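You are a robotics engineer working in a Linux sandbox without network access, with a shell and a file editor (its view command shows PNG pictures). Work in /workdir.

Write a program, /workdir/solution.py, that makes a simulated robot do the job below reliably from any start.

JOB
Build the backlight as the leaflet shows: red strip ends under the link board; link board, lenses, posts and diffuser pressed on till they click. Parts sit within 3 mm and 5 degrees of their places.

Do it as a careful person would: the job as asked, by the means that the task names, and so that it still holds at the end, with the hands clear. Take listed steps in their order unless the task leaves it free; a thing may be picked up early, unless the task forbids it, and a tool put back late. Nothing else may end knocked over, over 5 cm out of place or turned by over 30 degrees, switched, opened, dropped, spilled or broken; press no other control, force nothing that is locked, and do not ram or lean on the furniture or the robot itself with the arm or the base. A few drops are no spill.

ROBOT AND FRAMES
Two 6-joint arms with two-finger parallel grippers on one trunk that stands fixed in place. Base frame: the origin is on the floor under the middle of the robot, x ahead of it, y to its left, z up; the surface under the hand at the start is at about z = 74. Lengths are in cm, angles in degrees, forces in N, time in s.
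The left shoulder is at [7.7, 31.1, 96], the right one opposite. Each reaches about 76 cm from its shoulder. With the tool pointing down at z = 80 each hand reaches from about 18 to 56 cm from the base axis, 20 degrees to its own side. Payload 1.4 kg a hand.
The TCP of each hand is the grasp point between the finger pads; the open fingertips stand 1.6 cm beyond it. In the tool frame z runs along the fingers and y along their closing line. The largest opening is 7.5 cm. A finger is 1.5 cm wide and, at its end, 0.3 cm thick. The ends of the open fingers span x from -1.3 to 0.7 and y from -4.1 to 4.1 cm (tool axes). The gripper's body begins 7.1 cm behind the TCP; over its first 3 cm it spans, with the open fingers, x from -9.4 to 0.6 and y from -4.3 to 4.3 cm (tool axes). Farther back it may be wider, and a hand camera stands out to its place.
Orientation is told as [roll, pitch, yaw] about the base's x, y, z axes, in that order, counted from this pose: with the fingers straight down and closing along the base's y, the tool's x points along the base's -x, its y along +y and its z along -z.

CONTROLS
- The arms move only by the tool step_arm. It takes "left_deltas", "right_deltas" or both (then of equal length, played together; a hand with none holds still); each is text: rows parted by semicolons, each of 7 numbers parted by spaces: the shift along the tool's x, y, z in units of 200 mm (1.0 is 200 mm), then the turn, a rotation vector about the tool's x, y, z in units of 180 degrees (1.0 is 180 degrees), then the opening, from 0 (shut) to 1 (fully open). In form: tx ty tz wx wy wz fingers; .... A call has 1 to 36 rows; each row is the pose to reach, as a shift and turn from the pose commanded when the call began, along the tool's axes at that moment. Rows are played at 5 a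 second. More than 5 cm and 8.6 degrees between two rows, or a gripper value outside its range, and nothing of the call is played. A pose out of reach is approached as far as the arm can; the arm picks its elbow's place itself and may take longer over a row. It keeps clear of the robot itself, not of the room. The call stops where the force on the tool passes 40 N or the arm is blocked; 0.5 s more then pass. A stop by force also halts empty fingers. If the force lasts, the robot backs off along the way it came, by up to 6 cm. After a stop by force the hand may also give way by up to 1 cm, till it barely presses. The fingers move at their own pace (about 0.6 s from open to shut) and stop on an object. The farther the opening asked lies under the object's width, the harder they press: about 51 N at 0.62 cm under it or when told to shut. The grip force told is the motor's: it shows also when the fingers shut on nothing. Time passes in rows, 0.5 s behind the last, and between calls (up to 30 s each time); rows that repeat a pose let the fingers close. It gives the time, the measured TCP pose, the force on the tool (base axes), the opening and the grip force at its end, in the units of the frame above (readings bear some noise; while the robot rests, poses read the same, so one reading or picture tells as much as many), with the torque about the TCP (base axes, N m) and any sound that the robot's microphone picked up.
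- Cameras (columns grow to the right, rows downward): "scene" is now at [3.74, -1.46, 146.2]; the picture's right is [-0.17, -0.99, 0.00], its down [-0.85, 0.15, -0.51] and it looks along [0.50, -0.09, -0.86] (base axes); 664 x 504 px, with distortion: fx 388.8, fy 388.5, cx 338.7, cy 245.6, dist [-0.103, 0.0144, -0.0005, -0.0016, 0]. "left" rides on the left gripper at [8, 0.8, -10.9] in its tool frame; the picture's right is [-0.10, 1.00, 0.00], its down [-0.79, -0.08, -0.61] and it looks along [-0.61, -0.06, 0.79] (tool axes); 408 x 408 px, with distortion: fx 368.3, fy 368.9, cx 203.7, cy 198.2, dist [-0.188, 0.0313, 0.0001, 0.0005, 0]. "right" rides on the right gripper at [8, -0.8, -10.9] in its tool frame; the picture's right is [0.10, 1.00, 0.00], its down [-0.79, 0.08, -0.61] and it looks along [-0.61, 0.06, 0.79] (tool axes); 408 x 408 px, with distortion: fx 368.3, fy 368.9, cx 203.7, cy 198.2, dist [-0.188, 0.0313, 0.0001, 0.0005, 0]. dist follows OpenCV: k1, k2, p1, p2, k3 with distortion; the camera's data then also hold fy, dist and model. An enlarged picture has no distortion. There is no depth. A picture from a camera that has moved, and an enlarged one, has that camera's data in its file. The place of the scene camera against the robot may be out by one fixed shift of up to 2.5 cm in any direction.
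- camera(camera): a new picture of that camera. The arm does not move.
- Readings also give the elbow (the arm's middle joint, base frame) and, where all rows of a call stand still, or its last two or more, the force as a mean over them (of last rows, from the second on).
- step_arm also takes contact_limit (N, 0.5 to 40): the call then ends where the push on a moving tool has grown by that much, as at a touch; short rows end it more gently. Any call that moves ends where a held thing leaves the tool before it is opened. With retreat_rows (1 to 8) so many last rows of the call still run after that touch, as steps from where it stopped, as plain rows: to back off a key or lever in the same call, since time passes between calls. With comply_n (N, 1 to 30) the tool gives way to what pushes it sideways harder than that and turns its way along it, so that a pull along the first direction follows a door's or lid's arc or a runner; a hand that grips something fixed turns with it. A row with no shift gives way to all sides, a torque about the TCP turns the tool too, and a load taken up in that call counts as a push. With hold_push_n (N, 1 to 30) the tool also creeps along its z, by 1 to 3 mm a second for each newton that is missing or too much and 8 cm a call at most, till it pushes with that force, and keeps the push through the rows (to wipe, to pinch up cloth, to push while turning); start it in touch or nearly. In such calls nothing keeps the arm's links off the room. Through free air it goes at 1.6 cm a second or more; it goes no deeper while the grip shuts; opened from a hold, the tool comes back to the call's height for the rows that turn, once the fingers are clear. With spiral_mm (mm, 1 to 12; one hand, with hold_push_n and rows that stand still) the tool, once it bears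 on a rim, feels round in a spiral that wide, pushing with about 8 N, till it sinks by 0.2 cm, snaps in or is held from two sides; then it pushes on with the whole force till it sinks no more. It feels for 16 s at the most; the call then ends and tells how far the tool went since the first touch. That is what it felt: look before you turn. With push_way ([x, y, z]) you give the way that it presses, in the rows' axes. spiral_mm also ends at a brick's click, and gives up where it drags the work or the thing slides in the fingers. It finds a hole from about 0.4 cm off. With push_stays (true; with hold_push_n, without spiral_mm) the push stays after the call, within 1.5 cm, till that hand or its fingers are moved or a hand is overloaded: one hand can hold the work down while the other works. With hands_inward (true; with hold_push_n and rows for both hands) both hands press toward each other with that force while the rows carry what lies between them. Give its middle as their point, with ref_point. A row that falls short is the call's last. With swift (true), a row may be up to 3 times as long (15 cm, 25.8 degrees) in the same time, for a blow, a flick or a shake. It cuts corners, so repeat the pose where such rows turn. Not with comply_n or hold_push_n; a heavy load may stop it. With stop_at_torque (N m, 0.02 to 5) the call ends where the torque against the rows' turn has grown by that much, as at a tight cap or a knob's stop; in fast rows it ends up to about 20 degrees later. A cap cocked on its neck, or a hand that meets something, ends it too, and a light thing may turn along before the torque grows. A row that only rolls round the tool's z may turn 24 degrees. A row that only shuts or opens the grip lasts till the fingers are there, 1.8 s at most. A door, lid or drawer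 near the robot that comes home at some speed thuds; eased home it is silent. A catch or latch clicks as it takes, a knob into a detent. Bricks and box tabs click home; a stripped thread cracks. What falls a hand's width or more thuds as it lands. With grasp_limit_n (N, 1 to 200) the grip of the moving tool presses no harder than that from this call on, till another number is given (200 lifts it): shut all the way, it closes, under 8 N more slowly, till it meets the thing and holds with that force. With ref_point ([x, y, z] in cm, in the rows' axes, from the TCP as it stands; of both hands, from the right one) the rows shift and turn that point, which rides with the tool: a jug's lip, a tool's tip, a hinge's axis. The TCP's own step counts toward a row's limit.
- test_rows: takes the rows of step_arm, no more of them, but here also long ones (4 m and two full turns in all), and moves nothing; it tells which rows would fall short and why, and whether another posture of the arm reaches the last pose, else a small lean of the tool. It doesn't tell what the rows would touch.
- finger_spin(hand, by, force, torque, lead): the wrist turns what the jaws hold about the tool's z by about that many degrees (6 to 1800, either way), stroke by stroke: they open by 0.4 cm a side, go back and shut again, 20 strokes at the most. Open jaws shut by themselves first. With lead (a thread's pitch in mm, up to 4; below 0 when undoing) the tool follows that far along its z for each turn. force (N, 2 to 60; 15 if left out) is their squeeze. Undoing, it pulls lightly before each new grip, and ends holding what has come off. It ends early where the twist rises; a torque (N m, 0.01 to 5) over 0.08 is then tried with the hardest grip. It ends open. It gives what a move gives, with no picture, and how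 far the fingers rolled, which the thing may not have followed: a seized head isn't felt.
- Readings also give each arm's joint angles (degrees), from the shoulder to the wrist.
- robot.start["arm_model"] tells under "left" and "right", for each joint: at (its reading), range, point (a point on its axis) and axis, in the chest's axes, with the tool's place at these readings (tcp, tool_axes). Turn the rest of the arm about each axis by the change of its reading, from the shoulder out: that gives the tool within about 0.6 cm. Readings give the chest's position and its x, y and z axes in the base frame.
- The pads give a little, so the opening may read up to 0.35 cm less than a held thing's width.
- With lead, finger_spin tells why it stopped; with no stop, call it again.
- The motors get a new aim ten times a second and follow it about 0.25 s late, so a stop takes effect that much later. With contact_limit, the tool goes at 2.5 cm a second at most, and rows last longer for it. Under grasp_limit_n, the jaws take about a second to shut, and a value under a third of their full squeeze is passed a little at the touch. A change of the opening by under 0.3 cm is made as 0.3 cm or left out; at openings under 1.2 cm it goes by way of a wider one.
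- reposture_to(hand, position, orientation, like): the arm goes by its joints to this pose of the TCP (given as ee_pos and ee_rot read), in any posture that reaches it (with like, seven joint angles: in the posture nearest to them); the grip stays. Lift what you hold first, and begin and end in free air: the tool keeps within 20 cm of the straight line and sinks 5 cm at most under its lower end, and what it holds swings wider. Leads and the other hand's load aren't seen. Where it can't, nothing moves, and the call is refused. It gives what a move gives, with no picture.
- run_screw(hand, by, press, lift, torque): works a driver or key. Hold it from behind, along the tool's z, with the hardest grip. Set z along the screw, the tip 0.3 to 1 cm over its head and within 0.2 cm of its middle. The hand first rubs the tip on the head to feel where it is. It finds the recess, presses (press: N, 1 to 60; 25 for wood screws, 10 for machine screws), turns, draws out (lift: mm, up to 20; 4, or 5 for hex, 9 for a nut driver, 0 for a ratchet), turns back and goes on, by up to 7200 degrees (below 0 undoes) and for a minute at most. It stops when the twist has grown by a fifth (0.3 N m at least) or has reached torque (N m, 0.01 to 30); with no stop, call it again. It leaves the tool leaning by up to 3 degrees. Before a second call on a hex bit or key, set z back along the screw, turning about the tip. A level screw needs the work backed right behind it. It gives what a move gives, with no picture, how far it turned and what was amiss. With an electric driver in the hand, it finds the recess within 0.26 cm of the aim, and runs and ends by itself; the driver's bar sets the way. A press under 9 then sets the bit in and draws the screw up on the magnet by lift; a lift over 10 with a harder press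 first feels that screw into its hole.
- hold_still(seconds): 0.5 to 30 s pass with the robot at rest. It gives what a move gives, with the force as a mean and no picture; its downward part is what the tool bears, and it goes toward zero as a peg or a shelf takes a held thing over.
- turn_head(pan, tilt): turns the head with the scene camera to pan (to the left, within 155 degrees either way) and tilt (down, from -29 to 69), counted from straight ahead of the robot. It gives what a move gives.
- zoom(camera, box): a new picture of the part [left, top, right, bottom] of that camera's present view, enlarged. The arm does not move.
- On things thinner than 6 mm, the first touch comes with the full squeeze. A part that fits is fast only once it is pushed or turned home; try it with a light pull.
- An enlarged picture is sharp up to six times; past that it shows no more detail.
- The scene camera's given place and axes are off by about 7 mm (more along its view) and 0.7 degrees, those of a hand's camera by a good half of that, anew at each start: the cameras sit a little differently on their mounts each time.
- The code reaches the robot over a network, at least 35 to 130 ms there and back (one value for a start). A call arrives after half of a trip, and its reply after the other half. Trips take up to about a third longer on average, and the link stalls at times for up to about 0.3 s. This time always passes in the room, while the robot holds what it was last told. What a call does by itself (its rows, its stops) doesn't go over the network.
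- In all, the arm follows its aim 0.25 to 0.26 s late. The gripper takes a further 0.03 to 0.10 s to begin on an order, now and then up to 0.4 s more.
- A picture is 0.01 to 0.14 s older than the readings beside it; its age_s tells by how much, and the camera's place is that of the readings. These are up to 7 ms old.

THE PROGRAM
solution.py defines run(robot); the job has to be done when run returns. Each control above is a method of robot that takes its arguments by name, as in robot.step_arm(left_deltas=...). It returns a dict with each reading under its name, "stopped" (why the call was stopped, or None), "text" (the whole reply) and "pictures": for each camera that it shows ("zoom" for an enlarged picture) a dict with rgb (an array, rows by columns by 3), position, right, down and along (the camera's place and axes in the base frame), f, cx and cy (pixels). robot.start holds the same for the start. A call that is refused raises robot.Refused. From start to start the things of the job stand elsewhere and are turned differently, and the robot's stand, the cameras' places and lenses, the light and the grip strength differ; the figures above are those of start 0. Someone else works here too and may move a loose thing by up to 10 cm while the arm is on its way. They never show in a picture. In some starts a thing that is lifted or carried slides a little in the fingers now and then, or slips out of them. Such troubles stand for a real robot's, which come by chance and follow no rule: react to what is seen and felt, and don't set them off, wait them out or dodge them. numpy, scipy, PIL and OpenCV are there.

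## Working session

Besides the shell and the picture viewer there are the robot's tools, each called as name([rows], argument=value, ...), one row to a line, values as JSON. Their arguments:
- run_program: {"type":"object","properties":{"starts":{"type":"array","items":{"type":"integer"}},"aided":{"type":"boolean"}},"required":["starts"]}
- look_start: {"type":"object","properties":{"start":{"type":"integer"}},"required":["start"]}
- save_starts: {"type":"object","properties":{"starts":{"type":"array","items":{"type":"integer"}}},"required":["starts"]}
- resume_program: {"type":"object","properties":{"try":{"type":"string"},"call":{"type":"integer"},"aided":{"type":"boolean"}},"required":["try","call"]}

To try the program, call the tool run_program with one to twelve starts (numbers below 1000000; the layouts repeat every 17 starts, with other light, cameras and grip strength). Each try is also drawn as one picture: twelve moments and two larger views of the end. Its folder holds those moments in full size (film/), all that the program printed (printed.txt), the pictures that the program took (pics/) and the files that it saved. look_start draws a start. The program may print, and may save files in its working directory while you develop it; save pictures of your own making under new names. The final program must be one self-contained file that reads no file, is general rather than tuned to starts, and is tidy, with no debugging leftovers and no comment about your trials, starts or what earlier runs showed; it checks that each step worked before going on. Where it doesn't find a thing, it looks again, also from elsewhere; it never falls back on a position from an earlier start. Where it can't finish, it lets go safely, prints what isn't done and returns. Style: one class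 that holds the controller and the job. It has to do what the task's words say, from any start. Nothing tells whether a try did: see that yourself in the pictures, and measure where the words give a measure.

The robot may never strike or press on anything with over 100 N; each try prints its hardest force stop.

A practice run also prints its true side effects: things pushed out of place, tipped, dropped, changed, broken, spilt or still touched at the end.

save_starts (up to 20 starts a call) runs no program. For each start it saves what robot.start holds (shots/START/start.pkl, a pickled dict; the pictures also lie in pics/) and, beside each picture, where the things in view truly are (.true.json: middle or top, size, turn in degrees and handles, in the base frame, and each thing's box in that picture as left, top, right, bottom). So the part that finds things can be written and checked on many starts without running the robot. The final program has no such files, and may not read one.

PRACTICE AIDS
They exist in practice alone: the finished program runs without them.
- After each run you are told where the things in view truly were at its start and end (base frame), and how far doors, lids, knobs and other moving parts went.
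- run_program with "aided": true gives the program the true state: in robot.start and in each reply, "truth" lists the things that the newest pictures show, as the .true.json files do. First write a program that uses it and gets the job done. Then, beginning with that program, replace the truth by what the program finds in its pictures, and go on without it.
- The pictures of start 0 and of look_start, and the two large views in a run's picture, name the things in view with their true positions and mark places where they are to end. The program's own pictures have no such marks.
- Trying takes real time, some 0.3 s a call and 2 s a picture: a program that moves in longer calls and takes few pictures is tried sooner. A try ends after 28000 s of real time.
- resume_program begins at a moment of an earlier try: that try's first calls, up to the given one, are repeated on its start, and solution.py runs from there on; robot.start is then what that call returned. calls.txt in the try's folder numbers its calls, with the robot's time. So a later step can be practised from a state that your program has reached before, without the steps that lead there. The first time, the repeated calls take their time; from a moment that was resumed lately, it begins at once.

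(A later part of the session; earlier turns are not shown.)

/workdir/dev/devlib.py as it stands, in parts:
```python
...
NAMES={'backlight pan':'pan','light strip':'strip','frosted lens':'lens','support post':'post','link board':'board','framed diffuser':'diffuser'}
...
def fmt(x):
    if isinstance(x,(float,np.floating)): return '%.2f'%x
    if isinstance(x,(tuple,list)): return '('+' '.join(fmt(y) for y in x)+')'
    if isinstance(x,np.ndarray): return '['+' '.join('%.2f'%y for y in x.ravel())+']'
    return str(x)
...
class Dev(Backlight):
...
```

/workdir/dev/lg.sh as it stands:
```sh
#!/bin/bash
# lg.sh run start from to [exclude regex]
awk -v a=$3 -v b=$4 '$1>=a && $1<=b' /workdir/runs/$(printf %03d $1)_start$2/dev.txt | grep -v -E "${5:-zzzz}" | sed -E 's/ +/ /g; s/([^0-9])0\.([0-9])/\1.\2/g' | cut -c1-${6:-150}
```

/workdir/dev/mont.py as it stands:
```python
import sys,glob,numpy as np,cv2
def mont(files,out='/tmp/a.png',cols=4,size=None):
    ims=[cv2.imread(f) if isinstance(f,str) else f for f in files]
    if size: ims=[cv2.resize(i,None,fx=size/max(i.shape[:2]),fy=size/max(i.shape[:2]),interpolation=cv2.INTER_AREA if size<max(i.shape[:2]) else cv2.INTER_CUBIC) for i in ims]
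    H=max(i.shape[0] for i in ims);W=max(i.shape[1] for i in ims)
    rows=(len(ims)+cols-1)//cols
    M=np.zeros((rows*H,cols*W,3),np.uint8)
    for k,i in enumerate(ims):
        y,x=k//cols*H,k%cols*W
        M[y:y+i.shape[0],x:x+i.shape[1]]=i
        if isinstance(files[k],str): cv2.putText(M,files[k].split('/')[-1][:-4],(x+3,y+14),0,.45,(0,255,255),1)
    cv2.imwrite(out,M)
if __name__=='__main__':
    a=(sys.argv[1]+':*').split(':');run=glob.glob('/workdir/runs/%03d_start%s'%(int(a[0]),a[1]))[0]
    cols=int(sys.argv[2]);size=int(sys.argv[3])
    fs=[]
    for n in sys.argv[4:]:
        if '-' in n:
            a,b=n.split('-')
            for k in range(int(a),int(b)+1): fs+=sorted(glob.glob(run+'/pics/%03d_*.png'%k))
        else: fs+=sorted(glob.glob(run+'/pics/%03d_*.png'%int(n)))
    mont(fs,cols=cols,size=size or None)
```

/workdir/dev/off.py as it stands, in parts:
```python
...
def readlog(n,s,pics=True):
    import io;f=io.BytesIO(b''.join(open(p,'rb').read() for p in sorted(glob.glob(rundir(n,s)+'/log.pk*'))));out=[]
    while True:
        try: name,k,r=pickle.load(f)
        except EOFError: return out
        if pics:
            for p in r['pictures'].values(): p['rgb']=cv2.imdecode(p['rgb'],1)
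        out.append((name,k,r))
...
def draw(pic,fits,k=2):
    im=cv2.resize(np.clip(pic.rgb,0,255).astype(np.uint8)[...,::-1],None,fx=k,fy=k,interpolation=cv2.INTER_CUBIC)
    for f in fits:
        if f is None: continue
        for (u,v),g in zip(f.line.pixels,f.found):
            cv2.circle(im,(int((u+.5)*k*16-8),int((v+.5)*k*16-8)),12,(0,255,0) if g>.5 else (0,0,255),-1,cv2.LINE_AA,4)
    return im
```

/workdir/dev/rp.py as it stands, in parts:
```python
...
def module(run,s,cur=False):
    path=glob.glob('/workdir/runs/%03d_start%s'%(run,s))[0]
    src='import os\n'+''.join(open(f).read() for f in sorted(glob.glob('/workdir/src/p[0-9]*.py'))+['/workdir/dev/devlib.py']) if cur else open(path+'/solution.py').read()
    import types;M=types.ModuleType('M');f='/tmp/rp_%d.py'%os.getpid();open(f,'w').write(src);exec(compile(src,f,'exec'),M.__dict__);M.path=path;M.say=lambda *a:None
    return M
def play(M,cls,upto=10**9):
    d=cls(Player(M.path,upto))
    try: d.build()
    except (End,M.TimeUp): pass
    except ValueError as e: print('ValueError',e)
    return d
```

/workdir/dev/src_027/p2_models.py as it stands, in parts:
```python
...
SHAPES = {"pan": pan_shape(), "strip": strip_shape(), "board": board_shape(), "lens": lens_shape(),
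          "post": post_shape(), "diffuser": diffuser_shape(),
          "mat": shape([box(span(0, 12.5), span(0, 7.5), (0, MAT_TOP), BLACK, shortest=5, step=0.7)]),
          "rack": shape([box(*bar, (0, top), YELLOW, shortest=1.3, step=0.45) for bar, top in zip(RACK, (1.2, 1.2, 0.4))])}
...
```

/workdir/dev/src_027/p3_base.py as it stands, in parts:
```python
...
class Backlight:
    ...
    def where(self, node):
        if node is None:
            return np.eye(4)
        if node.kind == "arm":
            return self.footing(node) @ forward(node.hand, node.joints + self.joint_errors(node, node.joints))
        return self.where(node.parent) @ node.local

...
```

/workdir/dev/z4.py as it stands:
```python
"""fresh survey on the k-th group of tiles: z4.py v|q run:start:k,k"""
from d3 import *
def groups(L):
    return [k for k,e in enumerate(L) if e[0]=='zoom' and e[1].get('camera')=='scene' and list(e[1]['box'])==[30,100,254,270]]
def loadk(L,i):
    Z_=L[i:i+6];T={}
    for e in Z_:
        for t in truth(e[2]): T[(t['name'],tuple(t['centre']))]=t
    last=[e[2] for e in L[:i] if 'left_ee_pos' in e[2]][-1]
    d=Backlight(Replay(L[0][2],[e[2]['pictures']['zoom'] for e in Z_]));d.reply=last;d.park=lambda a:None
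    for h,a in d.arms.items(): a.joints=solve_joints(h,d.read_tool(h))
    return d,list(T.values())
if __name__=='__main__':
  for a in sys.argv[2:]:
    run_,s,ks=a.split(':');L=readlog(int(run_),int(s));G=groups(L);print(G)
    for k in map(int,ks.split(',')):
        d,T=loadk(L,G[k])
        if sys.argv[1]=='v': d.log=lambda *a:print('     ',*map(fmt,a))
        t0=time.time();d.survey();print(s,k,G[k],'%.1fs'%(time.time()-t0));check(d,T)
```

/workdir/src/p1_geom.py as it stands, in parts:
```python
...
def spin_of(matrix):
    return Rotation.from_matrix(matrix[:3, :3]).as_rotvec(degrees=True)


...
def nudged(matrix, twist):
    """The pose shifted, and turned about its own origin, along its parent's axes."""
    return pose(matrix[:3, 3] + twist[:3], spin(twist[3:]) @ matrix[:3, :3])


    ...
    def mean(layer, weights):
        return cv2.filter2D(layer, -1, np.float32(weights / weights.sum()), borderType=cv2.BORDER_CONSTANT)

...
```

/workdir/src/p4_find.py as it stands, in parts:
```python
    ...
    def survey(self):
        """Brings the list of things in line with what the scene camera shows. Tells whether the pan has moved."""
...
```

```bash
cd /workdir/dev; export PYTHONPATH=$PYTHONPATH:.; bash lg.sh 27 54 94 264 'guess|peak|blot|seat \(|hold \(' 130 | head -150
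```

```text
94 132 inspect ((s .98 222 1) (s .99 222 2))
94 132 ==== SEAT 2 board
94 132 pick board right [21.93 -13.52 74.01] 4.51 8.37 1.60 [.00 -4.29 1.79] 6.04 False
101 144 at grasp [-.06 .09 -.05 .15 .05 .12]
101 144 target err [-.06 -.06 .08] tilt 0/0
102 146 width 1.52 [-.07 .10 .05 -.09 -.11 -.13]
104 148 true err [-.11 -.04 .07] tilt 0/0
104 148 holding 3.90 None
106 152 true err [-.06 .06 .09] tilt 0/1
108 154 true err [-.16 .09 -.04] tilt 1/1
110 156 true err [-.09 .08 -.03] tilt 1/1
110 156 miss .64 [.03 .11 .00 -.03 .25 -.01]
112 157 true err [-.14 .06 .04] tilt 1/1
112 157 miss .49 [.01 .04 .00 -.27 .30 -.05]
113 159 down [.02 .08 .35 .68 -.35 .06]
114 159 true err [-.07 .04 -.02] tilt 1/1
114 159 seen down [-.00 .10 .34 .78 -.28 .06]
115 161 push 8.00 (-.70 -.90 7.40) 0
116 163 push 14.00 (-.40 1.20 15.50) 0
117 165 push 20.00 (-.90 1.70 22.90) 0
118 167 push 26.00 (-1.00 1.50 27.50) 0
119 169 NOTE the right arm stopped: stopped in row 5 (right hand): the arm was blocked; the commanded pose is now the measured one
119 169 push 32.00 (-.80 1.50 4.90) 0
120 170 NOTE the board did not click
122 173 holding 112.87 (1.62 7.13 0 [30.00 .00 74.00])
125 180 true err [-.29 -.08 -.17] tilt 0/2
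129 186 put [.19 .21 .03 .32 -.28 .12]
132 189 pick board right [30.19 .19 74.01] 3.95 5.49 1.72 [-.06 .00 2.06] 5.77 False
139 198 at grasp [-.01 -.05 -.03 -.17 .11 -.07]
139 198 target err [-.12 -.08 .05] tilt 0/0
140 200 width 1.70 [.04 .03 .02 -.17 .09 .08]
142 202 true err [-.14 .04 -.02] tilt 0/0
142 202 holding 2.89 None
144 205 true err [-.06 .07 .12] tilt 1/0
146 208 true err [-.06 -.03 -.00] tilt 1/0
148 209 true err [-.12 -.02 .05] tilt 1/0
148 209 miss .60 [-.16 -.01 .00 .00 -.05 .04]
150 211 true err [-.02 .02 .05] tilt 1/1
150 211 miss .31 [.38 .23 .00 .50 -1.16 .08]
152 212 true err [-.08 -.07 .04] tilt 0/1
152 212 miss .29 [.20 .07 .00 .11 -.73 .02]
154 214 true err [-.05 -.02 .02] tilt 0/0
154 214 miss .28 [-.03 .03 .00 .19 -.14 -.13]
155 216 down [.00 -.02 .27 -.06 .17 .27]
156 216 true err [.02 -.06 .02] tilt 0/1
156 216 seen down [-.02 -.02 .27 -.30 .33 .27]
157 219 push 8.00 (-2.40 -1.10 8.90) 0
158 221 push 14.00 (-1.10 -.80 15.80) 0
159 223 HEARD snap
159 223 push 20.00 (-1.00 -.50 23.60) 1
162 228 ==== SEAT 3 lens
162 228 pick lens right [50.31 5.66 74.63] 2.14 4.21 1.80 [-.21 -.20 1.90] 24.90 False
170 237 at grasp [-.05 -.12 -.06 -.27 .32 -.08]
171 237 target err [-.08 -.01 -.00] tilt 1/0
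172 239 width 1.68 [.13 -.03 -.01 -.08 .31 .10]
174 241 true err [-.09 .03 -.06] tilt 1/0
174 241 holding 2.09 None
176 244 true err [-.08 .03 .05] tilt 1/1
178 246 true err [.04 -.07 .06] tilt 1/1
180 248 true err [.03 -.05 .05] tilt 1/2
180 248 miss .49 [.32 .09 .00 .07 -.25 -.00]
182 249 true err [.02 -.01 .11] tilt 1/1
182 249 miss .54 [.06 .12 .00 .05 .25 .00]
184 251 true err [-.07 .03 .09] tilt 1/1
184 251 miss .62 [-.07 .06 .00 -.17 .48 .00]
185 253 down [.29 .06 .34 .41 -.80 -.24]
186 253 true err [.02 -.08 .03] tilt 1/2
186 253 seen down [.30 .08 .36 .42 -.84 -.24]
187 255 down [.23 .09 .37 .47 -.53 -.25]
188 255 true err [-.04 -.05 .06] tilt 1/2
188 255 seen down [.22 .08 .37 .49 -.49 -.26]
189 256 down [-.27 -.18 .22 -.03 .80 -.46]
190 256 true err [-.10 -.01 .11] tilt 1/5
190 256 obs True strip 19 [45.65 -18.25 75.10] .72 54 s17
190 256 seen down [-.20 -.24 .23 -.51 1.48 -.50]
191 258 down [-.21 -.18 .22 .03 1.63 -.65]
192 258 true err [-.05 -.02 .10] tilt 2/5
192 258 seen down [-.19 -.22 .21 -.32 1.91 -.69]
193 260 down [-.19 -.14 .21 .04 2.05 -.62]
194 260 true err [-.03 .02 .09] tilt 2/5
194 260 seen down [-.18 -.19 .21 -.18 2.10 -.68]
195 262 down [-.25 -.21 .18 -.21 2.20 -.70]
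196 262 true err [-.10 -.05 .07] tilt 2/5
196 262 seen down [-.22 -.21 .21 -.35 2.23 -.72]
197 264 down [-.14 -.31 .21 -.50 2.00 -.56]
198 264 true err [.02 -.14 .10] tilt 2/5
198 264 seen down [-.18 -.25 .21 -.47 2.04 -.57]
199 266 down [-.22 -.15 .20 -.10 2.20 -.54]
200 266 true err [-.06 .01 .09] tilt 2/5
200 266 seen down [-.20 -.21 .21 -.24 2.09 -.55]
201 268 down [-.22 -.20 .22 -.27 2.17 -.54]
202 268 true err [-.06 -.04 .11] tilt 2/5
202 268 seen down [-.22 -.22 .22 -.32 2.18 -.57]
202 268 NOTE the lens came down beside its place
204 272 holding 2.27 None
206 274 true err [-.11 -.18 .22] tilt 0/3
206 274 obs False strip 19 [45.64 -18.24 75.09] .88 116 s61
208 277 true err [-.10 -.06 .17] tilt 0/3
210 279 true err [-.13 -.07 .08] tilt 1/2
210 279 miss .81 [-.06 .05 .00 .03 -.27 .00]
212 280 true err [-.17 -.07 .09] tilt 1/3
212 280 miss .62 [.15 .04 .00 -.06 -.54 .00]
214 282 true err [-.14 -.06 .09] tilt 1/2
214 282 miss .62 [.02 .02 .00 -.12 -.33 .00]
215 284 down [.01 -.00 .34 .12 .15 -.20]
216 284 true err [-.15 -.04 .03] tilt 0/3
216 284 seen down [.02 .02 .37 .21 .27 -.22]
217 286 push 8.00 (-1.00 -1.70 11.20) 0
218 288 push 14.00 (-.80 -.80 19.20) 0
219 290 push 20.00 (-3.10 -.40 25.00) 0
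220 292 push 22 (-.70 -.70 25.70) 0
221 295 NOTE the lens did not click
223 298 holding 102.45 (3.16 4.29 0 [32.00 -2.00 74.00])
225 302 true err [-.19 .03 .11] tilt 1/4
225 302 obs True mat 13 [43.27 15.81 74.00] .94 65 s14
225 302 obs False rack 15 [25.74 15.91 74.00] .56 25 s1
229 308 put [.06 .01 .20 .16 -.30 .06]
232 312 obs False rack 15 [25.73 15.92 74.00] .59 27 s0
232 312 pick lens right [32.09 -1.90 74.00] .32 1.07 1.80 [-.04 -.04 1.83] 6.34 False
239 320 at grasp [-.10 .01 .01 -.18 .16 -.02]
240 320 target err [-.07 -.00 .04] tilt 1/0
241 322 width 1.66 [.06 .08 -.03 .02 .14 .01]
243 324 true err [.03 .11 -.04] tilt 1/0
243 324 holding .76 None
245 326 true err [.07 .09 -.04] tilt 0/0
245 326 obs True strip 21 [38.49 -13.72 75.10] .99 98 s16
247 328 true err [-.04 .02 -.05] tilt 1/1
249 330 true err [.00 .04 -.11] tilt 1/1
249 330 miss .64 [-.11 .00 .00 .04 .02 .00]
251 331 true err [.02 -.07 -.10] tilt 0/0
251 331 miss .43 [.21 -.03 .00 .02 -.47 .00]
253 333 true err [.02 .02 -.01] tilt 1/1
253 333 miss .42 [-.12 -.09 .00 .17 .22 -.00]
255 334 true err [.07 -.00 -.02] tilt 1/1
255 334 miss .40 [.08 .04 .00 .59 -.14 .00]
256 336 down [-.28 -.16 .05 -.93 .53 -.02]
257 336 true err [-.14 .00 -.06] tilt 1/1
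257 336 obs True pan 11 [42.02 -15.93 74.00] 1.00 63 s12
257 336 seen down [-.21 -.23 .07 -1.05 .47 -.10]
258 338 down [-.13 -.12 .05 -.87 .28 -.08]
259 338 true err [.02 .05 -.06] tilt 1/1
259 338 seen down [-.12 -.17 .06 -.96 .33 -.12]
260 340 push 8.00 (-2.30 -.60 9.60) 0
261 342 HEARD snap
261 342 push 14.00 (-1.70 -1.40 16.40) 1
264 348 ==== SEAT 4 lens
264 348 pick lens right [46.06 11.92 74.60] 2.55 4.62 1.80 [-.19 -.22 1.90] 26.10 False
```

```bash
cd /workdir/dev; export PYTHONPATH=$PYTHONPATH:.; cat q5.py; python q5.py 27 54 190 202 216 257 2>&1 | tail -12
```

```text
"""q5.py run start call,call : overlays of fits at these pictures"""
from rp import *
import sys
run,st,ns=int(sys.argv[1]),sys.argv[2],[int(x) for x in sys.argv[3].split(',')]
M=module(run,st);globals().update({k:v for k,v in vars(M).items() if not k.startswith('__')})
from off import draw
ims=[];keep={}
class D(M.Dev):
    def compare(s,pic,node,*a,**k):
        f=M.Dev.compare(s,pic,node,*a,**k)
        if s.robot.n in ns: keep.setdefault(s.robot.n,(pic,{}))[1].setdefault(node.number,f)
        return f
play(M,D,max(ns)+1)
for n in ns:
    pic,fs=keep[n];ims.append(draw(pic,list(fs.values()),2)[...,::-1].copy());print(n,[(f.node.kind,round(f.share,2),f.count) for f in fs.values() if f])
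mont([i[...,::-1].copy() for i in ims],cols=3,size=640)
190 [('lens', np.float64(0.95), 41), ('pan', np.float64(0.96), 77), ('strip', np.float64(0.96), 51), ('board', np.float64(1.05), 36)]
```

```bash
cd /workdir/dev; export PYTHONPATH=$PYTHONPATH:.; python q5.py 27 54 184,190,202,214,216,257 2>&1 | sed 's/np.float64//g' | tail -12
```

```text
184 [('lens', (0.92), 41), ('pan', (0.95), 86), ('strip', (0.97), 63), ('board', (1.01), 51)]
190 [('lens', (0.95), 41), ('pan', (0.96), 77), ('strip', (0.96), 51), ('board', (1.05), 36)]
202 [('lens', (0.94), 41), ('pan', (0.96), 77), ('strip', (0.71), 55), ('board', (1.06), 38)]
214 [('lens', (0.93), 41), ('pan', (0.95), 45), ('strip', (0.78), 80), ('board', (1.14), 57)]
216 [('lens', (0.91), 41), ('pan', (0.97), 60), ('strip', (0.82), 64), ('board', (1.11), 48)]
257 [('lens', (0.94), 33), ('pan', (1.0), 63), ('strip', (0.79), 47), ('board', (1.04), 41)]
```

View /tmp/a.png

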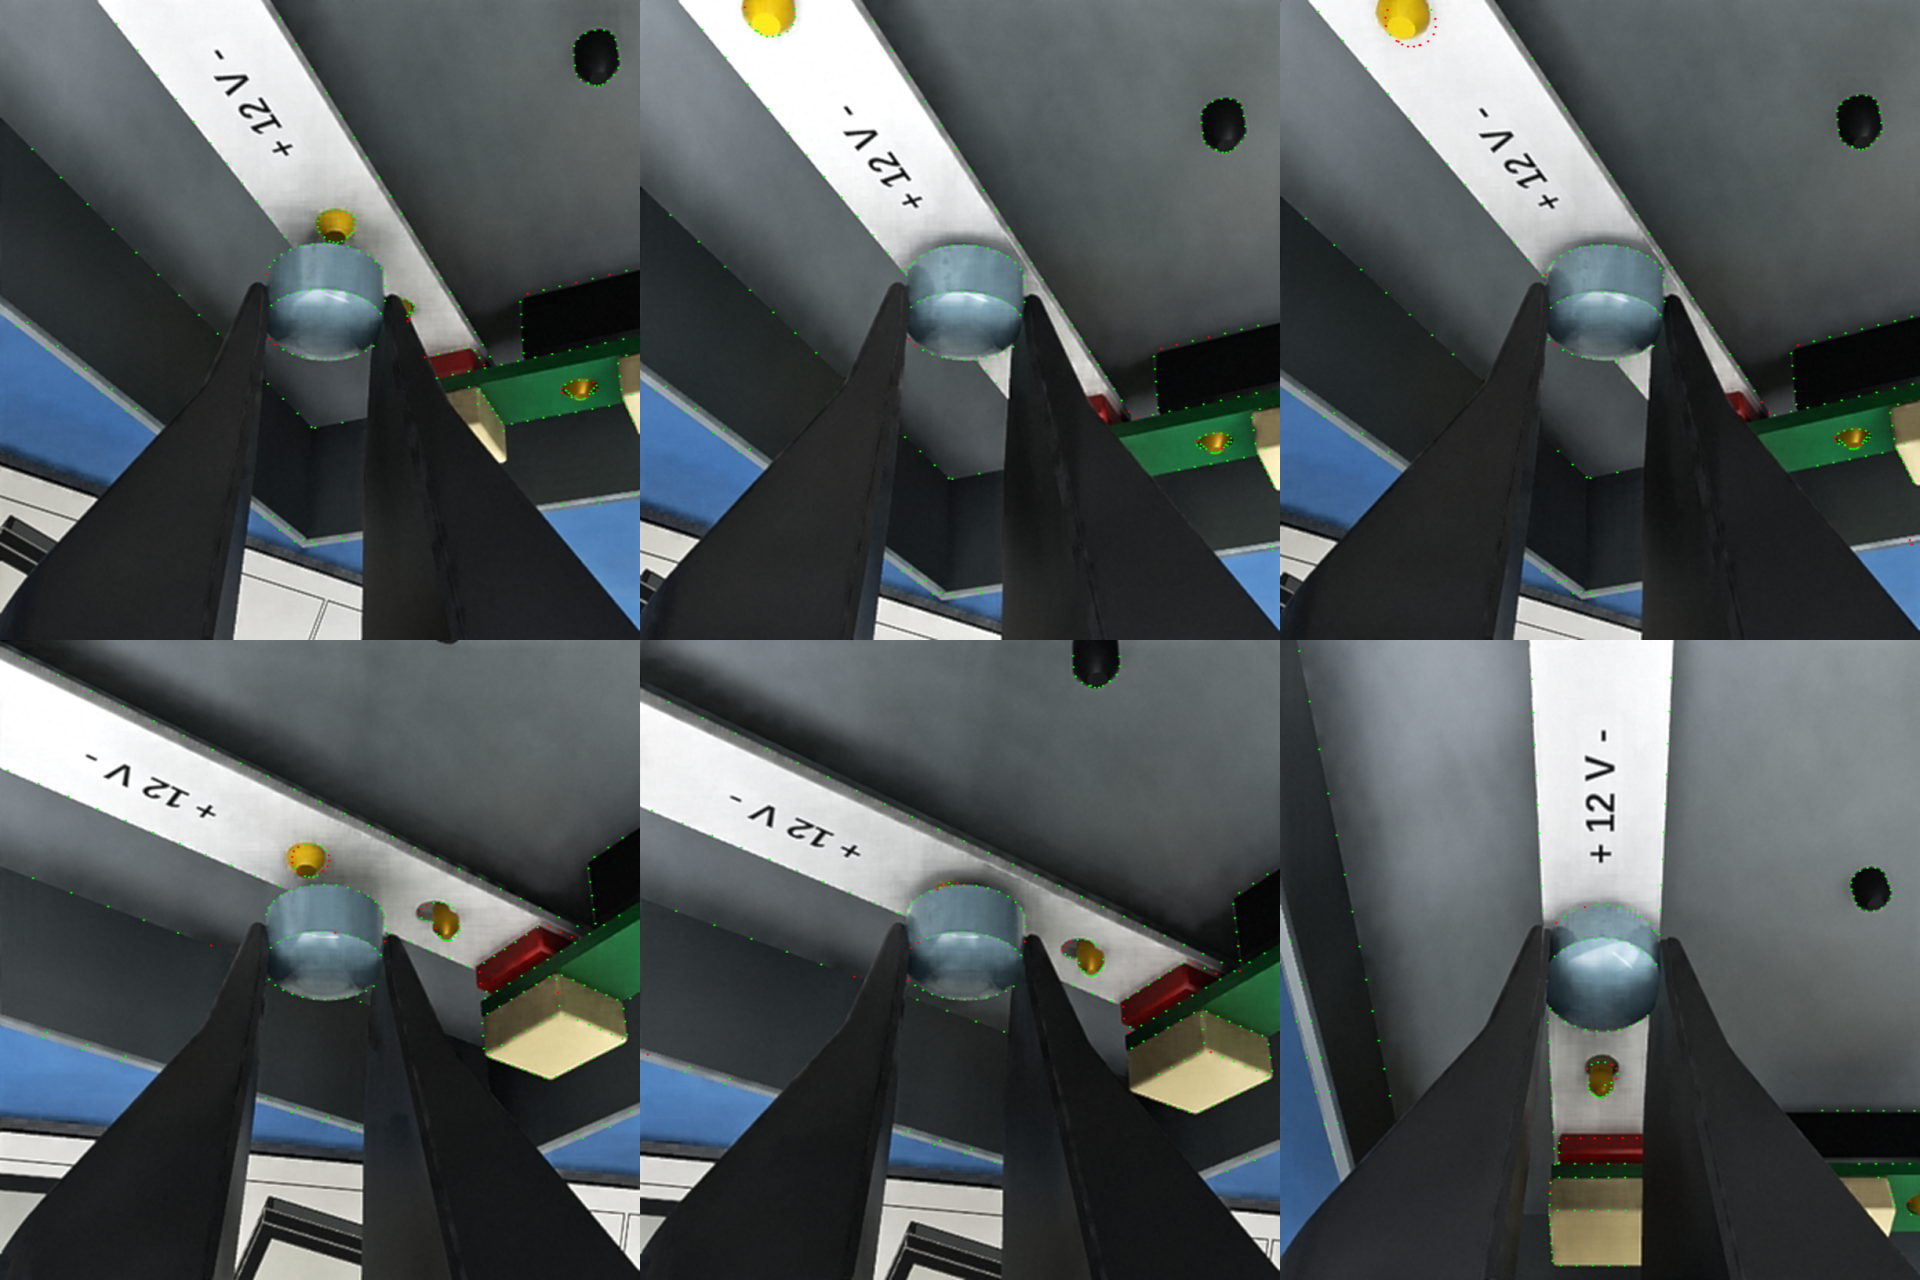

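```bash
cd /workdir/dev; cat ../runs/02[67]_start*/dev.txt | grep NOTE | cut -d' ' -f4- | sed -E 's/row [0-9]+.*//' | sort | uniq -c | sort -rn; for f in ../runs/02[67]_start*/dev.txt ../runs/018*/dev.txt; do awk -v f=$(basename $(dirname $f)) '/SEAT 2 board/{b=1} /SEAT 3/{b=0} b&&/pick board/{h=$12" "$13" "$14" w"$11} b&&/ push /{p=$4; c=$NF; if(c==1) print f, h, "click", p} b&&/did not click/{print f,h,"NO",p}' $f; done | awk '{printf "%s | ", $0; if(NR%3==0) print ""}'
```

```text
     23 the backlight is built
     11 the left arm stopped: stopped in 
      7 the strip can't be lined up
      7 the right arm stopped: stopped in 
      7 the board does not lie as it did
      6 the post has turned in the fingers
      6 the lens came down beside its place
      4 the strip came down beside its place
      4 the board did not click
      3 the strip does not lie as it did
      3 the post came down beside its place
      3 the lens has turned in the fingers
      3 the lens did not click
      2 the post does not lie as it did
      2 the lens does not lie as it did
      2 the diffuser came down beside its place
      2 something keeps the fingers from the board
      1 the strip is not down on its place
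      1 the post did not click
      1 the lens needs another grasp
      1 the lens can't be lined up
      1 the fingers missed the strip
      1 something keeps the fingers from the lens
      1 not done: strip, strip, board, lens, lens, lens, lens, lens, lens, lens, lens, post, post, post, diffuser, the diffuser's click
      1 no lens can be reached
      1 gave up on a strip
      1 a pose is out of the right arm's reach
026_start35 [0.00 -0.02 1.75] w1.60 click 20.00 | 026_start36 [0.00 4.68 1.83] w1.60 NO 38.00 | 026_start36 [0.02 0.00 2.00] w1.72 click 14.00 | 
026_start38 [0.50 4.18 2.08] w1.72 NO 36 | 026_start38 [0.00 0.13 1.85] w1.60 click 14.00 | 026_start39 [0.00 0.06 1.81] w1.60 click 14.00 | 
026_start40 [-0.00 0.06 1.81] w1.60 click 20.00 | 026_start41 [-0.00 0.13 1.85] w1.60 click 26.00 | 026_start42 [-0.13 0.00 2.10] w1.72 click 20.00 | 
026_start43 [-0.00 -0.02 1.75] w1.60 click 20.00 | 026_start44 [0.00 0.39 1.87] w1.60 click 20.00 | 026_start45 [0.00 -0.18 1.82] w1.60 click 26.00 | 
026_start46 [-0.00 0.29 1.88] w1.60 click 14.00 | 026_start47 [-0.00 0.21 1.88] w1.60 click 20.00 | 027_start48 [-0.00 -0.02 1.75] w1.60 click 20.00 | 
027_start49 [0.00 -0.02 1.75] w1.60 click 14.00 | 027_start51 [0.00 0.06 1.81] w1.60 click 26.00 | 027_start52 [0.00 -0.02 1.75] w1.60 click 20.00 | 
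027_start53 [0.00 0.02 1.75] w1.60 click 20.00 | 027_start54 [0.00 -4.29 1.79] w1.60 NO 32.00 | 027_start54 [-0.06 0.00 2.06] w1.72 click 20.00 | 
027_start55 [0.00 -0.13 1.85] w1.60 click 20.00 | 027_start59 [0.00 -0.02 1.75] w1.60 click 26.00 | 027_start61 [0.00 4.47 1.88] w1.60 NO 26.00 | 
027_start61 [-0.06 0.00 2.06] w1.72 click 14.00 | 027_start62 [-0.00 -0.11 1.79] w1.60 click 20.00 | 027_start63 [-0.18 -0.00 2.07] w1.72 click 20.00 | 
018_start19 [0.02 0.00 2.00] w1.72 click 26.00 | 018_start21 [0.00 0.62 1.78] w1.60 NO 36 | 018_start21 [0.00 0.62 1.78] w1.60 NO 38.00 | 
018_start21 [-0.02 0.00 2.00] w1.72 click 26.00 | 018_start23 [0.00 0.06 1.81] w1.60 click 20.00 | 018_start24 [0.00 0.13 1.85] w1.60 click 20.00 | 
018_start25 [0.00 0.50 1.83] w1.60 click 26.00 | 018_start28 [0.00 -0.18 1.82] w1.60 click 14.00 | 018_start29 [-0.00 0.29 1.88] w1.60 NO 38.00 | 
018_start29 [0.02 -0.00 2.00] w1.72 click 20.00 | 018_start31 [-0.00 0.29 1.88] w1.60 click 20.00 | 018_start32 [0.00 0.02 1.75] w1.60 click 26.00 | 
018_start34 [0.11 0.00 2.04] w1.72 click 26.00 | 018_start37 [0.00 -0.28 1.82] w1.60 click 26.00 | 018_start50 [0.00 0.06 1.93] w1.60 click 14.00 | 
```

```bash
cd /workdir/dev; export PYTHONPATH=$PYTHONPATH:.; bash lg.sh 27 54 770 830 'guess|peak|blot|seat \(' 130 | head -90
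```

```text
772 1122 at grasp [.05 .06 .05 .07 -.12 -.00]
773 1122 target err [-.10 -.07 .05] tilt 90/90
774 1123 width 1.16 [-.09 -.01 .05 .04 -.15 -.03]
776 1125 hold ((.99 69 0) (1.00 69 0)) [-.08 .01 .07 .11 -.10 .10]
776 1125 true err [-.07 .12 .04] tilt 91/91
776 1125 holding inf (6.14 6.73 0 [30.00 -2.00 74.00])
778 1131 hold ((.79 70 0) (1.00 44 2)) [-.26 .00 .30 -.24 11.83 -.17]
778 1131 true err [-.14 -.04 -.23] tilt 7/18
778 1131 NOTE the post has turned in the fingers
779 1133 holding 19.59 None
781 1138 hold ((1.00 47 0) (1.00 46 0)) [.02 .00 -.03 -.08 .02 -.04]
781 1138 true err [.00 -.04 -.12] tilt 1/13
783 1140 hold ((1.00 49 0) (1.00 41 1)) [-.02 .00 .01 -.19 .37 -.11]
783 1140 true err [.01 .01 -.10] tilt 1/13
785 1142 hold ((1.00 48 0) (1.00 41 0)) [-.01 .00 .01 -.05 .08 -.03]
785 1142 true err [-.02 .10 -.15] tilt 1/12
785 1142 miss .59 [.10 .15 .00 .41 -.37 .00]
787 1144 hold ((1.00 41 0) (1.00 41 0)) [-.01 .00 .01 -.08 .08 -.05]
787 1144 true err [.02 -.02 -.20] tilt 1/13
787 1144 miss .43 [-.13 -.02 .00 -.03 .10 -.00]
789 1146 hold ((1.00 41 0) (1.00 41 0)) [-.00 -.00 .01 -.10 .11 -.06]
789 1146 true err [-.00 .04 -.20] tilt 0/13
789 1146 miss .42 [.02 .01 .00 .11 -.35 -.00]
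790 1148 down [.17 .10 .98 -.14 .29 .13]
791 1148 hold ((1.00 41 0) (1.00 41 0)) [-.01 -.00 .01 -.10 .09 -.06]
791 1148 true err [-.05 .04 -.24] tilt 0/12
791 1148 seen down [.19 .14 .95 -.17 .33 .14]
792 1150 down [-.19 -.12 1.06 -.76 1.22 .20]
793 1150 hold ((1.00 41 0) (1.00 41 0)) [-.01 -.00 .01 -.10 .09 -.06]
793 1150 true err [.01 .03 -.25] tilt 2/12
793 1150 seen down [-.17 -.10 1.03 -.80 1.26 .18]
793 1150 NOTE the post came down beside its place
802 1157 obs True mat 13 [43.11 16.00 73.99] 1.00 116 s24
802 1157 SURVEY moved False {}
802 1157 holding 20.37 None
804 1162 hold ((1.00 41 0) (1.00 42 0)) [.01 -.00 .00 .00 -.02 .00]
804 1162 true err [.02 -.09 -.21] tilt 1/13
804 1162 obs False lens 54 [40.52 -25.99 75.28] .41 38 s2
806 1164 hold ((1.00 41 0) (1.00 41 0)) [-.02 .00 .00 -.09 .13 -.05]
806 1164 true err [-.05 .03 -.22] tilt 1/13
808 1166 hold ((1.00 41 0) (1.00 41 0)) [-.00 .00 -.00 -.05 .06 -.03]
808 1166 true err [.04 .04 -.18] tilt 1/13
808 1166 miss .56 [-.08 -.02 .00 -.08 .03 .00]
810 1168 hold ((1.00 41 0) (1.00 42 0)) [-.01 .00 .01 -.06 .12 -.04]
810 1168 true err [-.03 .08 -.22] tilt 0/13
810 1168 obs False lens 54 [40.51 -25.99 75.29] .48 32 s2
810 1168 miss .42 [.13 -.01 .00 .24 -.38 -.00]
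812 1170 hold ((1.00 41 0) (1.00 42 0)) [-.01 .00 .01 -.05 .07 -.03]
812 1170 true err [.05 .03 -.26] tilt 1/13
812 1170 miss .47 [.10 .05 .00 .65 -.10 .00]
813 1172 down [.08 .07 .99 -.53 -.14 -.07]
814 1172 hold ((1.00 41 0) (1.00 41 0)) [.00 .00 .00 -.01 .07 -.01]
814 1172 true err [-.05 .01 -.31] tilt 1/12
814 1172 seen down [.11 .09 .98 -.55 -.20 -.08]
814 1172 NOTE the post came down beside its place
823 1179 obs True mat 13 [43.10 16.05 73.99] .98 116 s20
823 1179 SURVEY moved False {}
823 1179 holding 27.29 (4.04 4.63 0 [30.00 -2.00 74.00])
825 1186 hold ((1.00 41 0) (1.00 41 0)) [.00 -.01 .01 -.01 .10 -.01]
825 1186 true err [-.15 -.12 -.25] tilt 5/18
829 1192 put [.21 .26 -.04 .31 -.68 .12]
```

```bash
cd /workdir/dev; export PYTHONPATH=$PYTHONPATH:.; bash lg.sh 27 53 52 354 'guess|peak|blot|seat \(|hold \(|true err|obs ' 130 | head -120
```

```text
52 102 check True .07 [.05 -.03 .01 .05 -.15 -.02]
52 102 ==== SEAT 1 strip
59 107 SURVEY moved False {'strip': 1, 'lens': -2}
82 189 pick strip left [29.46 30.66 75.10] 3.61 5.51 1.80 [-4.71 .00 1.36] 18.25 False
84 193 NOTE the strip does not lie as it did
86 198 pick strip left [32.18 36.34 74.86] 5.44 7.88 1.80 [-3.21 .00 1.36] 13.94 False
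93 209 at grasp [-.06 .08 -.09 .06 -.01 -.37]
93 209 target err [.89 -3.46 .13] tilt 4/3
94 211 width 1.70 [-.06 .05 .11 .11 -.06 .36]
96 212 holding 2.46 None
102 224 miss 1.23 [.03 -.01 .00 1.27 -.14 .02]
104 226 miss .93 [.06 .13 .00 2.61 -.57 -.35]
106 228 miss .88 [-.01 .25 .00 2.98 -.43 -.19]
109 232 miss -.46 [.05 -.10 .00 -.48 .11 .00]
112 236 miss 1.08 [.27 -.12 .00 6.77 -1.43 -.21]
115 241 miss -1.04 [1.61 -2.51 .00 1.10 -.92 -.38]
118 244 miss -.42 [1.96 -3.01 .00 -.79 -.39 -.21]
122 250 miss .49 [2.05 -2.77 .00 .05 -.18 .07]
125 256 NOTE the strip can't be lined up
128 261 holding inf (3.34 8.26 0 [30.00 -7.07 74.00])
134 272 put [-.14 .25 .04 .53 .41 -.06]
137 275 pick strip right [29.76 -6.77 74.01] 3.90 4.90 1.80 [5.98 -.00 1.62] .06 True
145 289 at grasp [.10 .13 -.04 .15 -.11 -.05]
146 291 target err [-.59 3.73 -.04] tilt 0/0
147 292 width 1.66 [-.08 -.11 -.09 .17 -.07 .02]
149 294 holding 1.00 None
155 301 miss .33 [-.48 .33 .00 6.43 -.06 .61]
158 304 miss .66 [-.16 -.28 .00 5.26 .17 -.44]
161 308 miss .60 [-.32 -.20 .00 5.51 .01 .04]
164 312 miss .33 [-.56 -.19 .00 6.28 -.04 .34]
167 316 miss .33 [-.43 -.23 .00 6.24 .30 -.07]
170 320 miss .34 [-.53 -.17 .00 6.19 .43 -.12]
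173 324 miss .34 [-.52 -.15 .00 6.12 .26 .29]
176 328 miss .33 [-.70 -.35 .00 5.97 -.34 .43]
178 332 NOTE the strip can't be lined up
180 335 holding inf (10.81 17.10 0 [42.93 -12.00 77.24])
186 347 put [-.24 -.20 -.70 -.65 .72 -.03]
189 351 pick strip right [42.57 -12.42 76.29] 1.29 6.60 1.80 [-3.02 .00 1.23] 8.20 False
199 363 at grasp [.37 .15 .62 .33 -.94 -.04]
199 363 target err [3.56 -.07 -.43] tilt 8/8
200 365 width 1.73 [-.26 .15 -.67 -.34 -.93 -.01]
202 367 holding inf None
213 379 SURVEY moved True {}
213 379 DRAG strip right [30.04 -31.45 74.00] [1.00 .00 .00] 1.90
218 391 NOTE a pose is out of the right arm's reach
229 400 SURVEY moved False {}
229 400 DRAG strip right [30.07 -31.45 74.00] [1.00 .00 .00] 2.74
244 421 SURVEY moved False {}
244 421 pick strip right [35.60 -31.73 74.00] 11.84 14.55 1.28 [-10.76 .23 1.95] 17.26 False
251 435 at grasp [.04 .05 -.00 .20 .10 -.45]
251 435 target err [.11 -.06 -.07] tilt 0/0
252 436 width 1.28 [-.05 -.04 -.01 -.23 -.20 .39]
254 438 holding 2.88 None
260 446 miss .34 [-.05 .16 .00 -.01 -.13 .02]
262 448 miss .14 [-.20 -.02 .00 -.55 .14 -.05]
265 451 miss .54 [-.12 .04 .00 -.24 -.16 -.25]
267 452 miss .55 [.16 .04 .00 -.18 -.46 -.01]
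269 454 miss .48 [-.01 -.03 .00 -.14 .05 -.07]
270 456 down [-.04 -.10 .05 -.17 -.00 .12]
271 456 seen down [-.01 -.09 .08 -.20 -.24 .09]
272 458 pushed [.20 -.07 -.17 -.23 -.72 .11]
276 463 check True .09 [.05 .02 -.02 -.57 -.25 .04]
283 468 SURVEY moved False {}
284 468 inspect ((s .96 227 4) (s .97 227 1))
284 468 ==== SEAT 2 board
284 468 DRAG board left [71.20 16.72 74.00] [.00 1.00 .00] 7.70
299 490 SURVEY moved False {}
299 490 pick board left [71.45 21.19 74.00] 9.05 19.97 1.60 [.00 4.68 1.83] 36.15 False
301 500 NOTE the board does not lie as it did
310 513 SURVEY moved False {}
310 513 pick board left [71.45 21.19 74.00] 9.22 23.45 1.60 [.00 .74 1.71] 48.14 False
317 528 at grasp [-.01 .03 .11 -.02 -.40 .03]
317 528 target err [.01 .12 -.04] tilt 0/0
318 530 width 1.50 [-.08 .03 -.08 .02 -.40 -.07]
320 531 holding 59.36 (6.25 7.56 0 [30.00 -4.00 74.00])
326 543 put [.27 -.06 -.02 -.17 -.08 .09]
329 547 pick board right [30.22 -4.10 74.00] .50 1.32 1.60 [.00 .02 1.75] .23 False
337 561 at grasp [-.03 -.01 .05 -.03 -.01 -.27]
337 561 target err [-.03 -.01 .08] tilt 0/0
338 563 width 1.50 [.01 .03 -.05 .01 .03 .27]
340 565 holding .82 None
346 573 miss .47 [.01 .00 .00 -.11 .14 .07]
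347 574 down [-.05 -.01 .34 .11 -.17 -.10]
348 574 seen down [-.07 -.03 .36 .10 -.11 -.09]
349 577 push 8.00 (1.10 2.30 11.40) 0
350 579 push 14.00 (.50 -.20 15.70) 0
351 581 HEARD snap
351 581 push 20.00 (-.10 .30 21.70) 1
354 586 ==== SEAT 3 lens
354 586 pick lens right [50.50 3.69 74.00] 1.54 2.86 1.80 [-.15 -.14 1.90] 17.45 False
```

View /workdir/runs/027_start53/film.png

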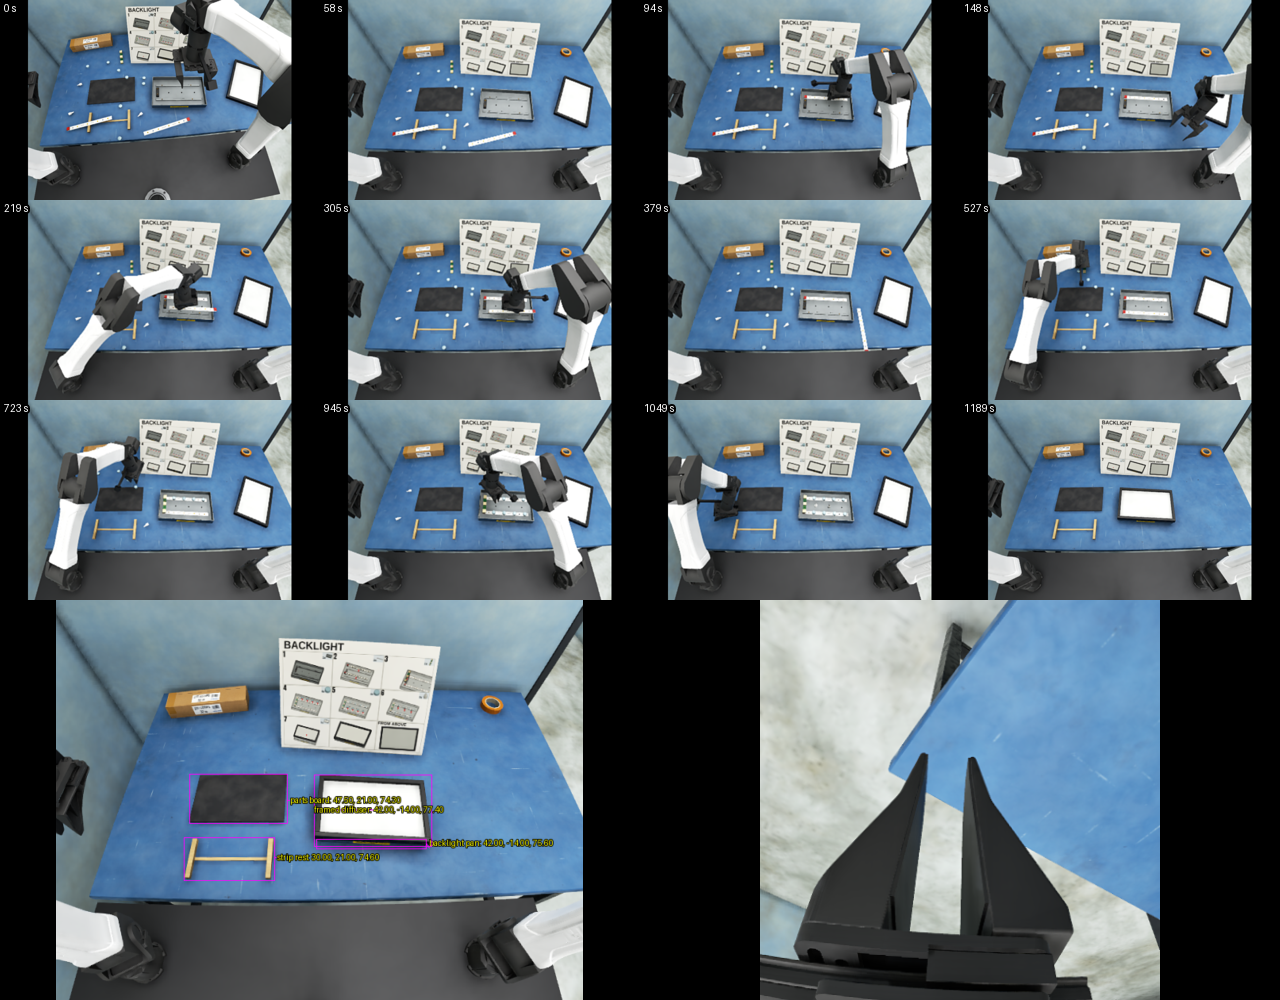

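```bash
cd /workdir/dev; export PYTHONPATH=$PYTHONPATH:.; grep -c 'hold ()' ../runs/02[67]_start*/dev.txt | tr '\n' ' ' | sed 's/..\/runs\///g; s/\/dev.txt//g'; echo; python z4.py v 27:53:0 2>&1 | grep -v -E 'guess (lens|post|rack)|blot|peak rack' | cut -c1-170 | head -30
cat > z5.py <<'EOF'
from rp import *
import sys,collections
for a in sys.argv[1:]:
  run,st,upto=map(int,a.split(':'))
  M=module(run,st);o=[]
  class D(M.Dev):
    def compare(s,pic,node,*a,**k):
        f=M.Dev.compare(s,pic,node,*a,**k)
        if f and node.kind=='strip' and f.count>=24 and f.share>.55:
            e=M.SHAPES['strip'].edges[f.line.index];m=abs(e[:,3])<.8
            st_='held' if node.parent in s.arms.values() else 'pan' if node.parent else 'loose'
            o.append((s.robot.n,st_,'S' if pic.camera is s.head else 'H',m.sum(),f.found[m].mean() if m.any() else 1,f.share))
        return f
  play(M,D,upto)
  print('==',st,len(o),'n marks pct',np.percentile([x[3] for x in o],[5,25,50,75]),'share pct',np.percentile([x[4] for x in o if x[3]>=8],[1,5,25,50]).round(2))
  print(' '.join('%d%s%s:%d/%.2f'%(x[0],x[1][0],x[2],x[3],x[4]) for x in o if x[4]<.6 and x[3]>=6)[:1500])
EOF
(python z5.py 27:53:280 > /tmp/z5a.txt 2>&1 &) ; python z5.py 27:48:200 27:62:200; cat /tmp/z5a.txt
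```

```text
026_start35:0 026_start36:0 026_start38:0 026_start39:0 026_start40:0 026_start41:5 026_start42:0 026_start43:0 026_start44:0 026_start45:0 026_start46:14 026_start47:0 027_start48:0 027_start49:0 027_start51:2 027_start52:0 027_start53:1 027_start54:0 027_start55:0 027_start59:0 027_start61:0 027_start62:0 027_start63:2 027_start67:0 
[3, 23, 54, 208, 224, 239, 278, 294, 305, 742]
      peak pan 0.92
      guess pan [46.93 -50.71 74.00] 0.00 0.30
      guess pan [46.93 -50.71 74.00] 0.00 0.30
      peak pan 0.86
      guess pan [43.04 -11.43 74.00] 0.00 0.59
      guess pan [43.04 -11.43 74.00] 0.00 0.96
      peak mat 0.98
      guess mat [47.72 23.06 74.00] 0.00 0.96
      peak diffuser 0.98
      guess diffuser [47.13 -50.93 74.00] 0.00 0.96
      peak strip 0.90
      guess strip [26.17 -4.92 74.00] 0.00 1.00
      peak strip 0.86
      guess strip [29.61 32.12 75.22] 4.13 0.62
      peak board 0.76
      guess board [71.67 19.02 74.00] 0.00 0.96
53 0 3 19.1s
    {} strip [29.1, 30.5, 75.6] err [ 0.35  0.59 -0.06] tilt 4/6 ax 2
== 48 108 n marks pct [11.7 20.  35.  45. ] share pct [0.72 0.89 0.98 1.  ]
192pH:6/0.33 192pH:6/0.33
== 62 106 n marks pct [ 4.5 15.  33.  48.5] share pct [0.86 0.91 0.97 1.  ]
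```

```bash
cd /workdir/dev; export PYTHONPATH=$PYTHONPATH:.; sleep 20; cat /tmp/z5a.txt; cat > z6.py <<'EOF'
"""z6.py run:start:k kind : overlays of the guesses of one kind in a fresh survey"""
from z4 import *
run_,s,k=map(int,sys.argv[1].split(':'));kind=sys.argv[2]
L=readlog(run_,s);d,T=loadk(L,groups(L)[k]);ims=[]
oc=d.compare
def cmp(pic,node,*a,**kw):
    f=oc(pic,node,*a,**kw)
    if f and node.kind==kind and f.share>.4:
        W=nudged(d.where(node),f.twist)
        print(fmt(d.where(node)[:3,3]),fmt(spin_of(d.where(node))),'tw',fmt(f.twist),'sp',fmt(np.sqrt(np.diag(f.spread))),fmt(f.share),fmt(f.surprise))
        c=f.line.pixels.mean(0).astype(int);im=draw(pic,[f],3);r=140*3;x,y=c*3
        ims.append(cv2.resize(im[max(y-r,0):y+r,max(x-r,0):x+r],(800,800)))
    return f
d.compare=cmp;d.find_small=lambda p:None
d.survey();cv2.imwrite('/tmp/a.png',np.hstack(ims[-2:]))
for t in T:
    if NAMES.get(t['name'])==kind: print(t)
EOF
python z6.py 27:53:0 strip
```

```text
== 53 154 n marks pct [16.95 31.25 47.   62.  ] share pct [0.31 0.57 0.77 0.95]
8lS:76/0.32 28lS:76/0.29 59lS:76/0.30 82lH:55/0.54 82lH:55/0.54 115hH:51/0.55 130hH:53/0.38 202hH:42/0.57 202hH:42/0.57
[26.17 -4.92 74.00] [0.00 -0.00 104.00] tw [-0.06 0.12 0.02 -0.02 0.02 0.02] sp [0.30 0.30 0.07 0.12 0.29 1.40] 1.00 0.27
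[26.17 -4.92 74.00] [0.00 -0.00 104.00] tw [-0.06 0.12 0.02 -0.02 0.02 0.02] sp [0.30 0.30 0.07 0.12 0.29 1.40] 1.00 0.27
[29.61 32.12 75.22] [2.55 3.69 -79.96] tw [0.03 0.69 -0.03 -0.05 0.08 3.93] sp [0.53 0.53 0.10 0.24 0.91 2.46] 0.64 4.37
[29.61 32.12 75.22] [2.55 3.69 -79.96] tw [0.03 0.69 -0.03 -0.05 0.08 3.93] sp [0.53 0.53 0.10 0.24 0.91 2.46] 0.64 4.37
{'name': 'light strip', 'centre': [25.1, -6.6, 74.4], 'size': [23.0, 1.8, 0.7], 'yaw': 103.0, 'tilt': 0, 'foot_top_z': [74.0, 74.7]}
{'name': 'light strip', 'centre': [29.1, 30.5, 75.6], 'size': [23.0, 1.8, 0.7], 'yaw': -81.0, 'tilt': 6, 'foot_top_z': [74.0, 77.3]}
```

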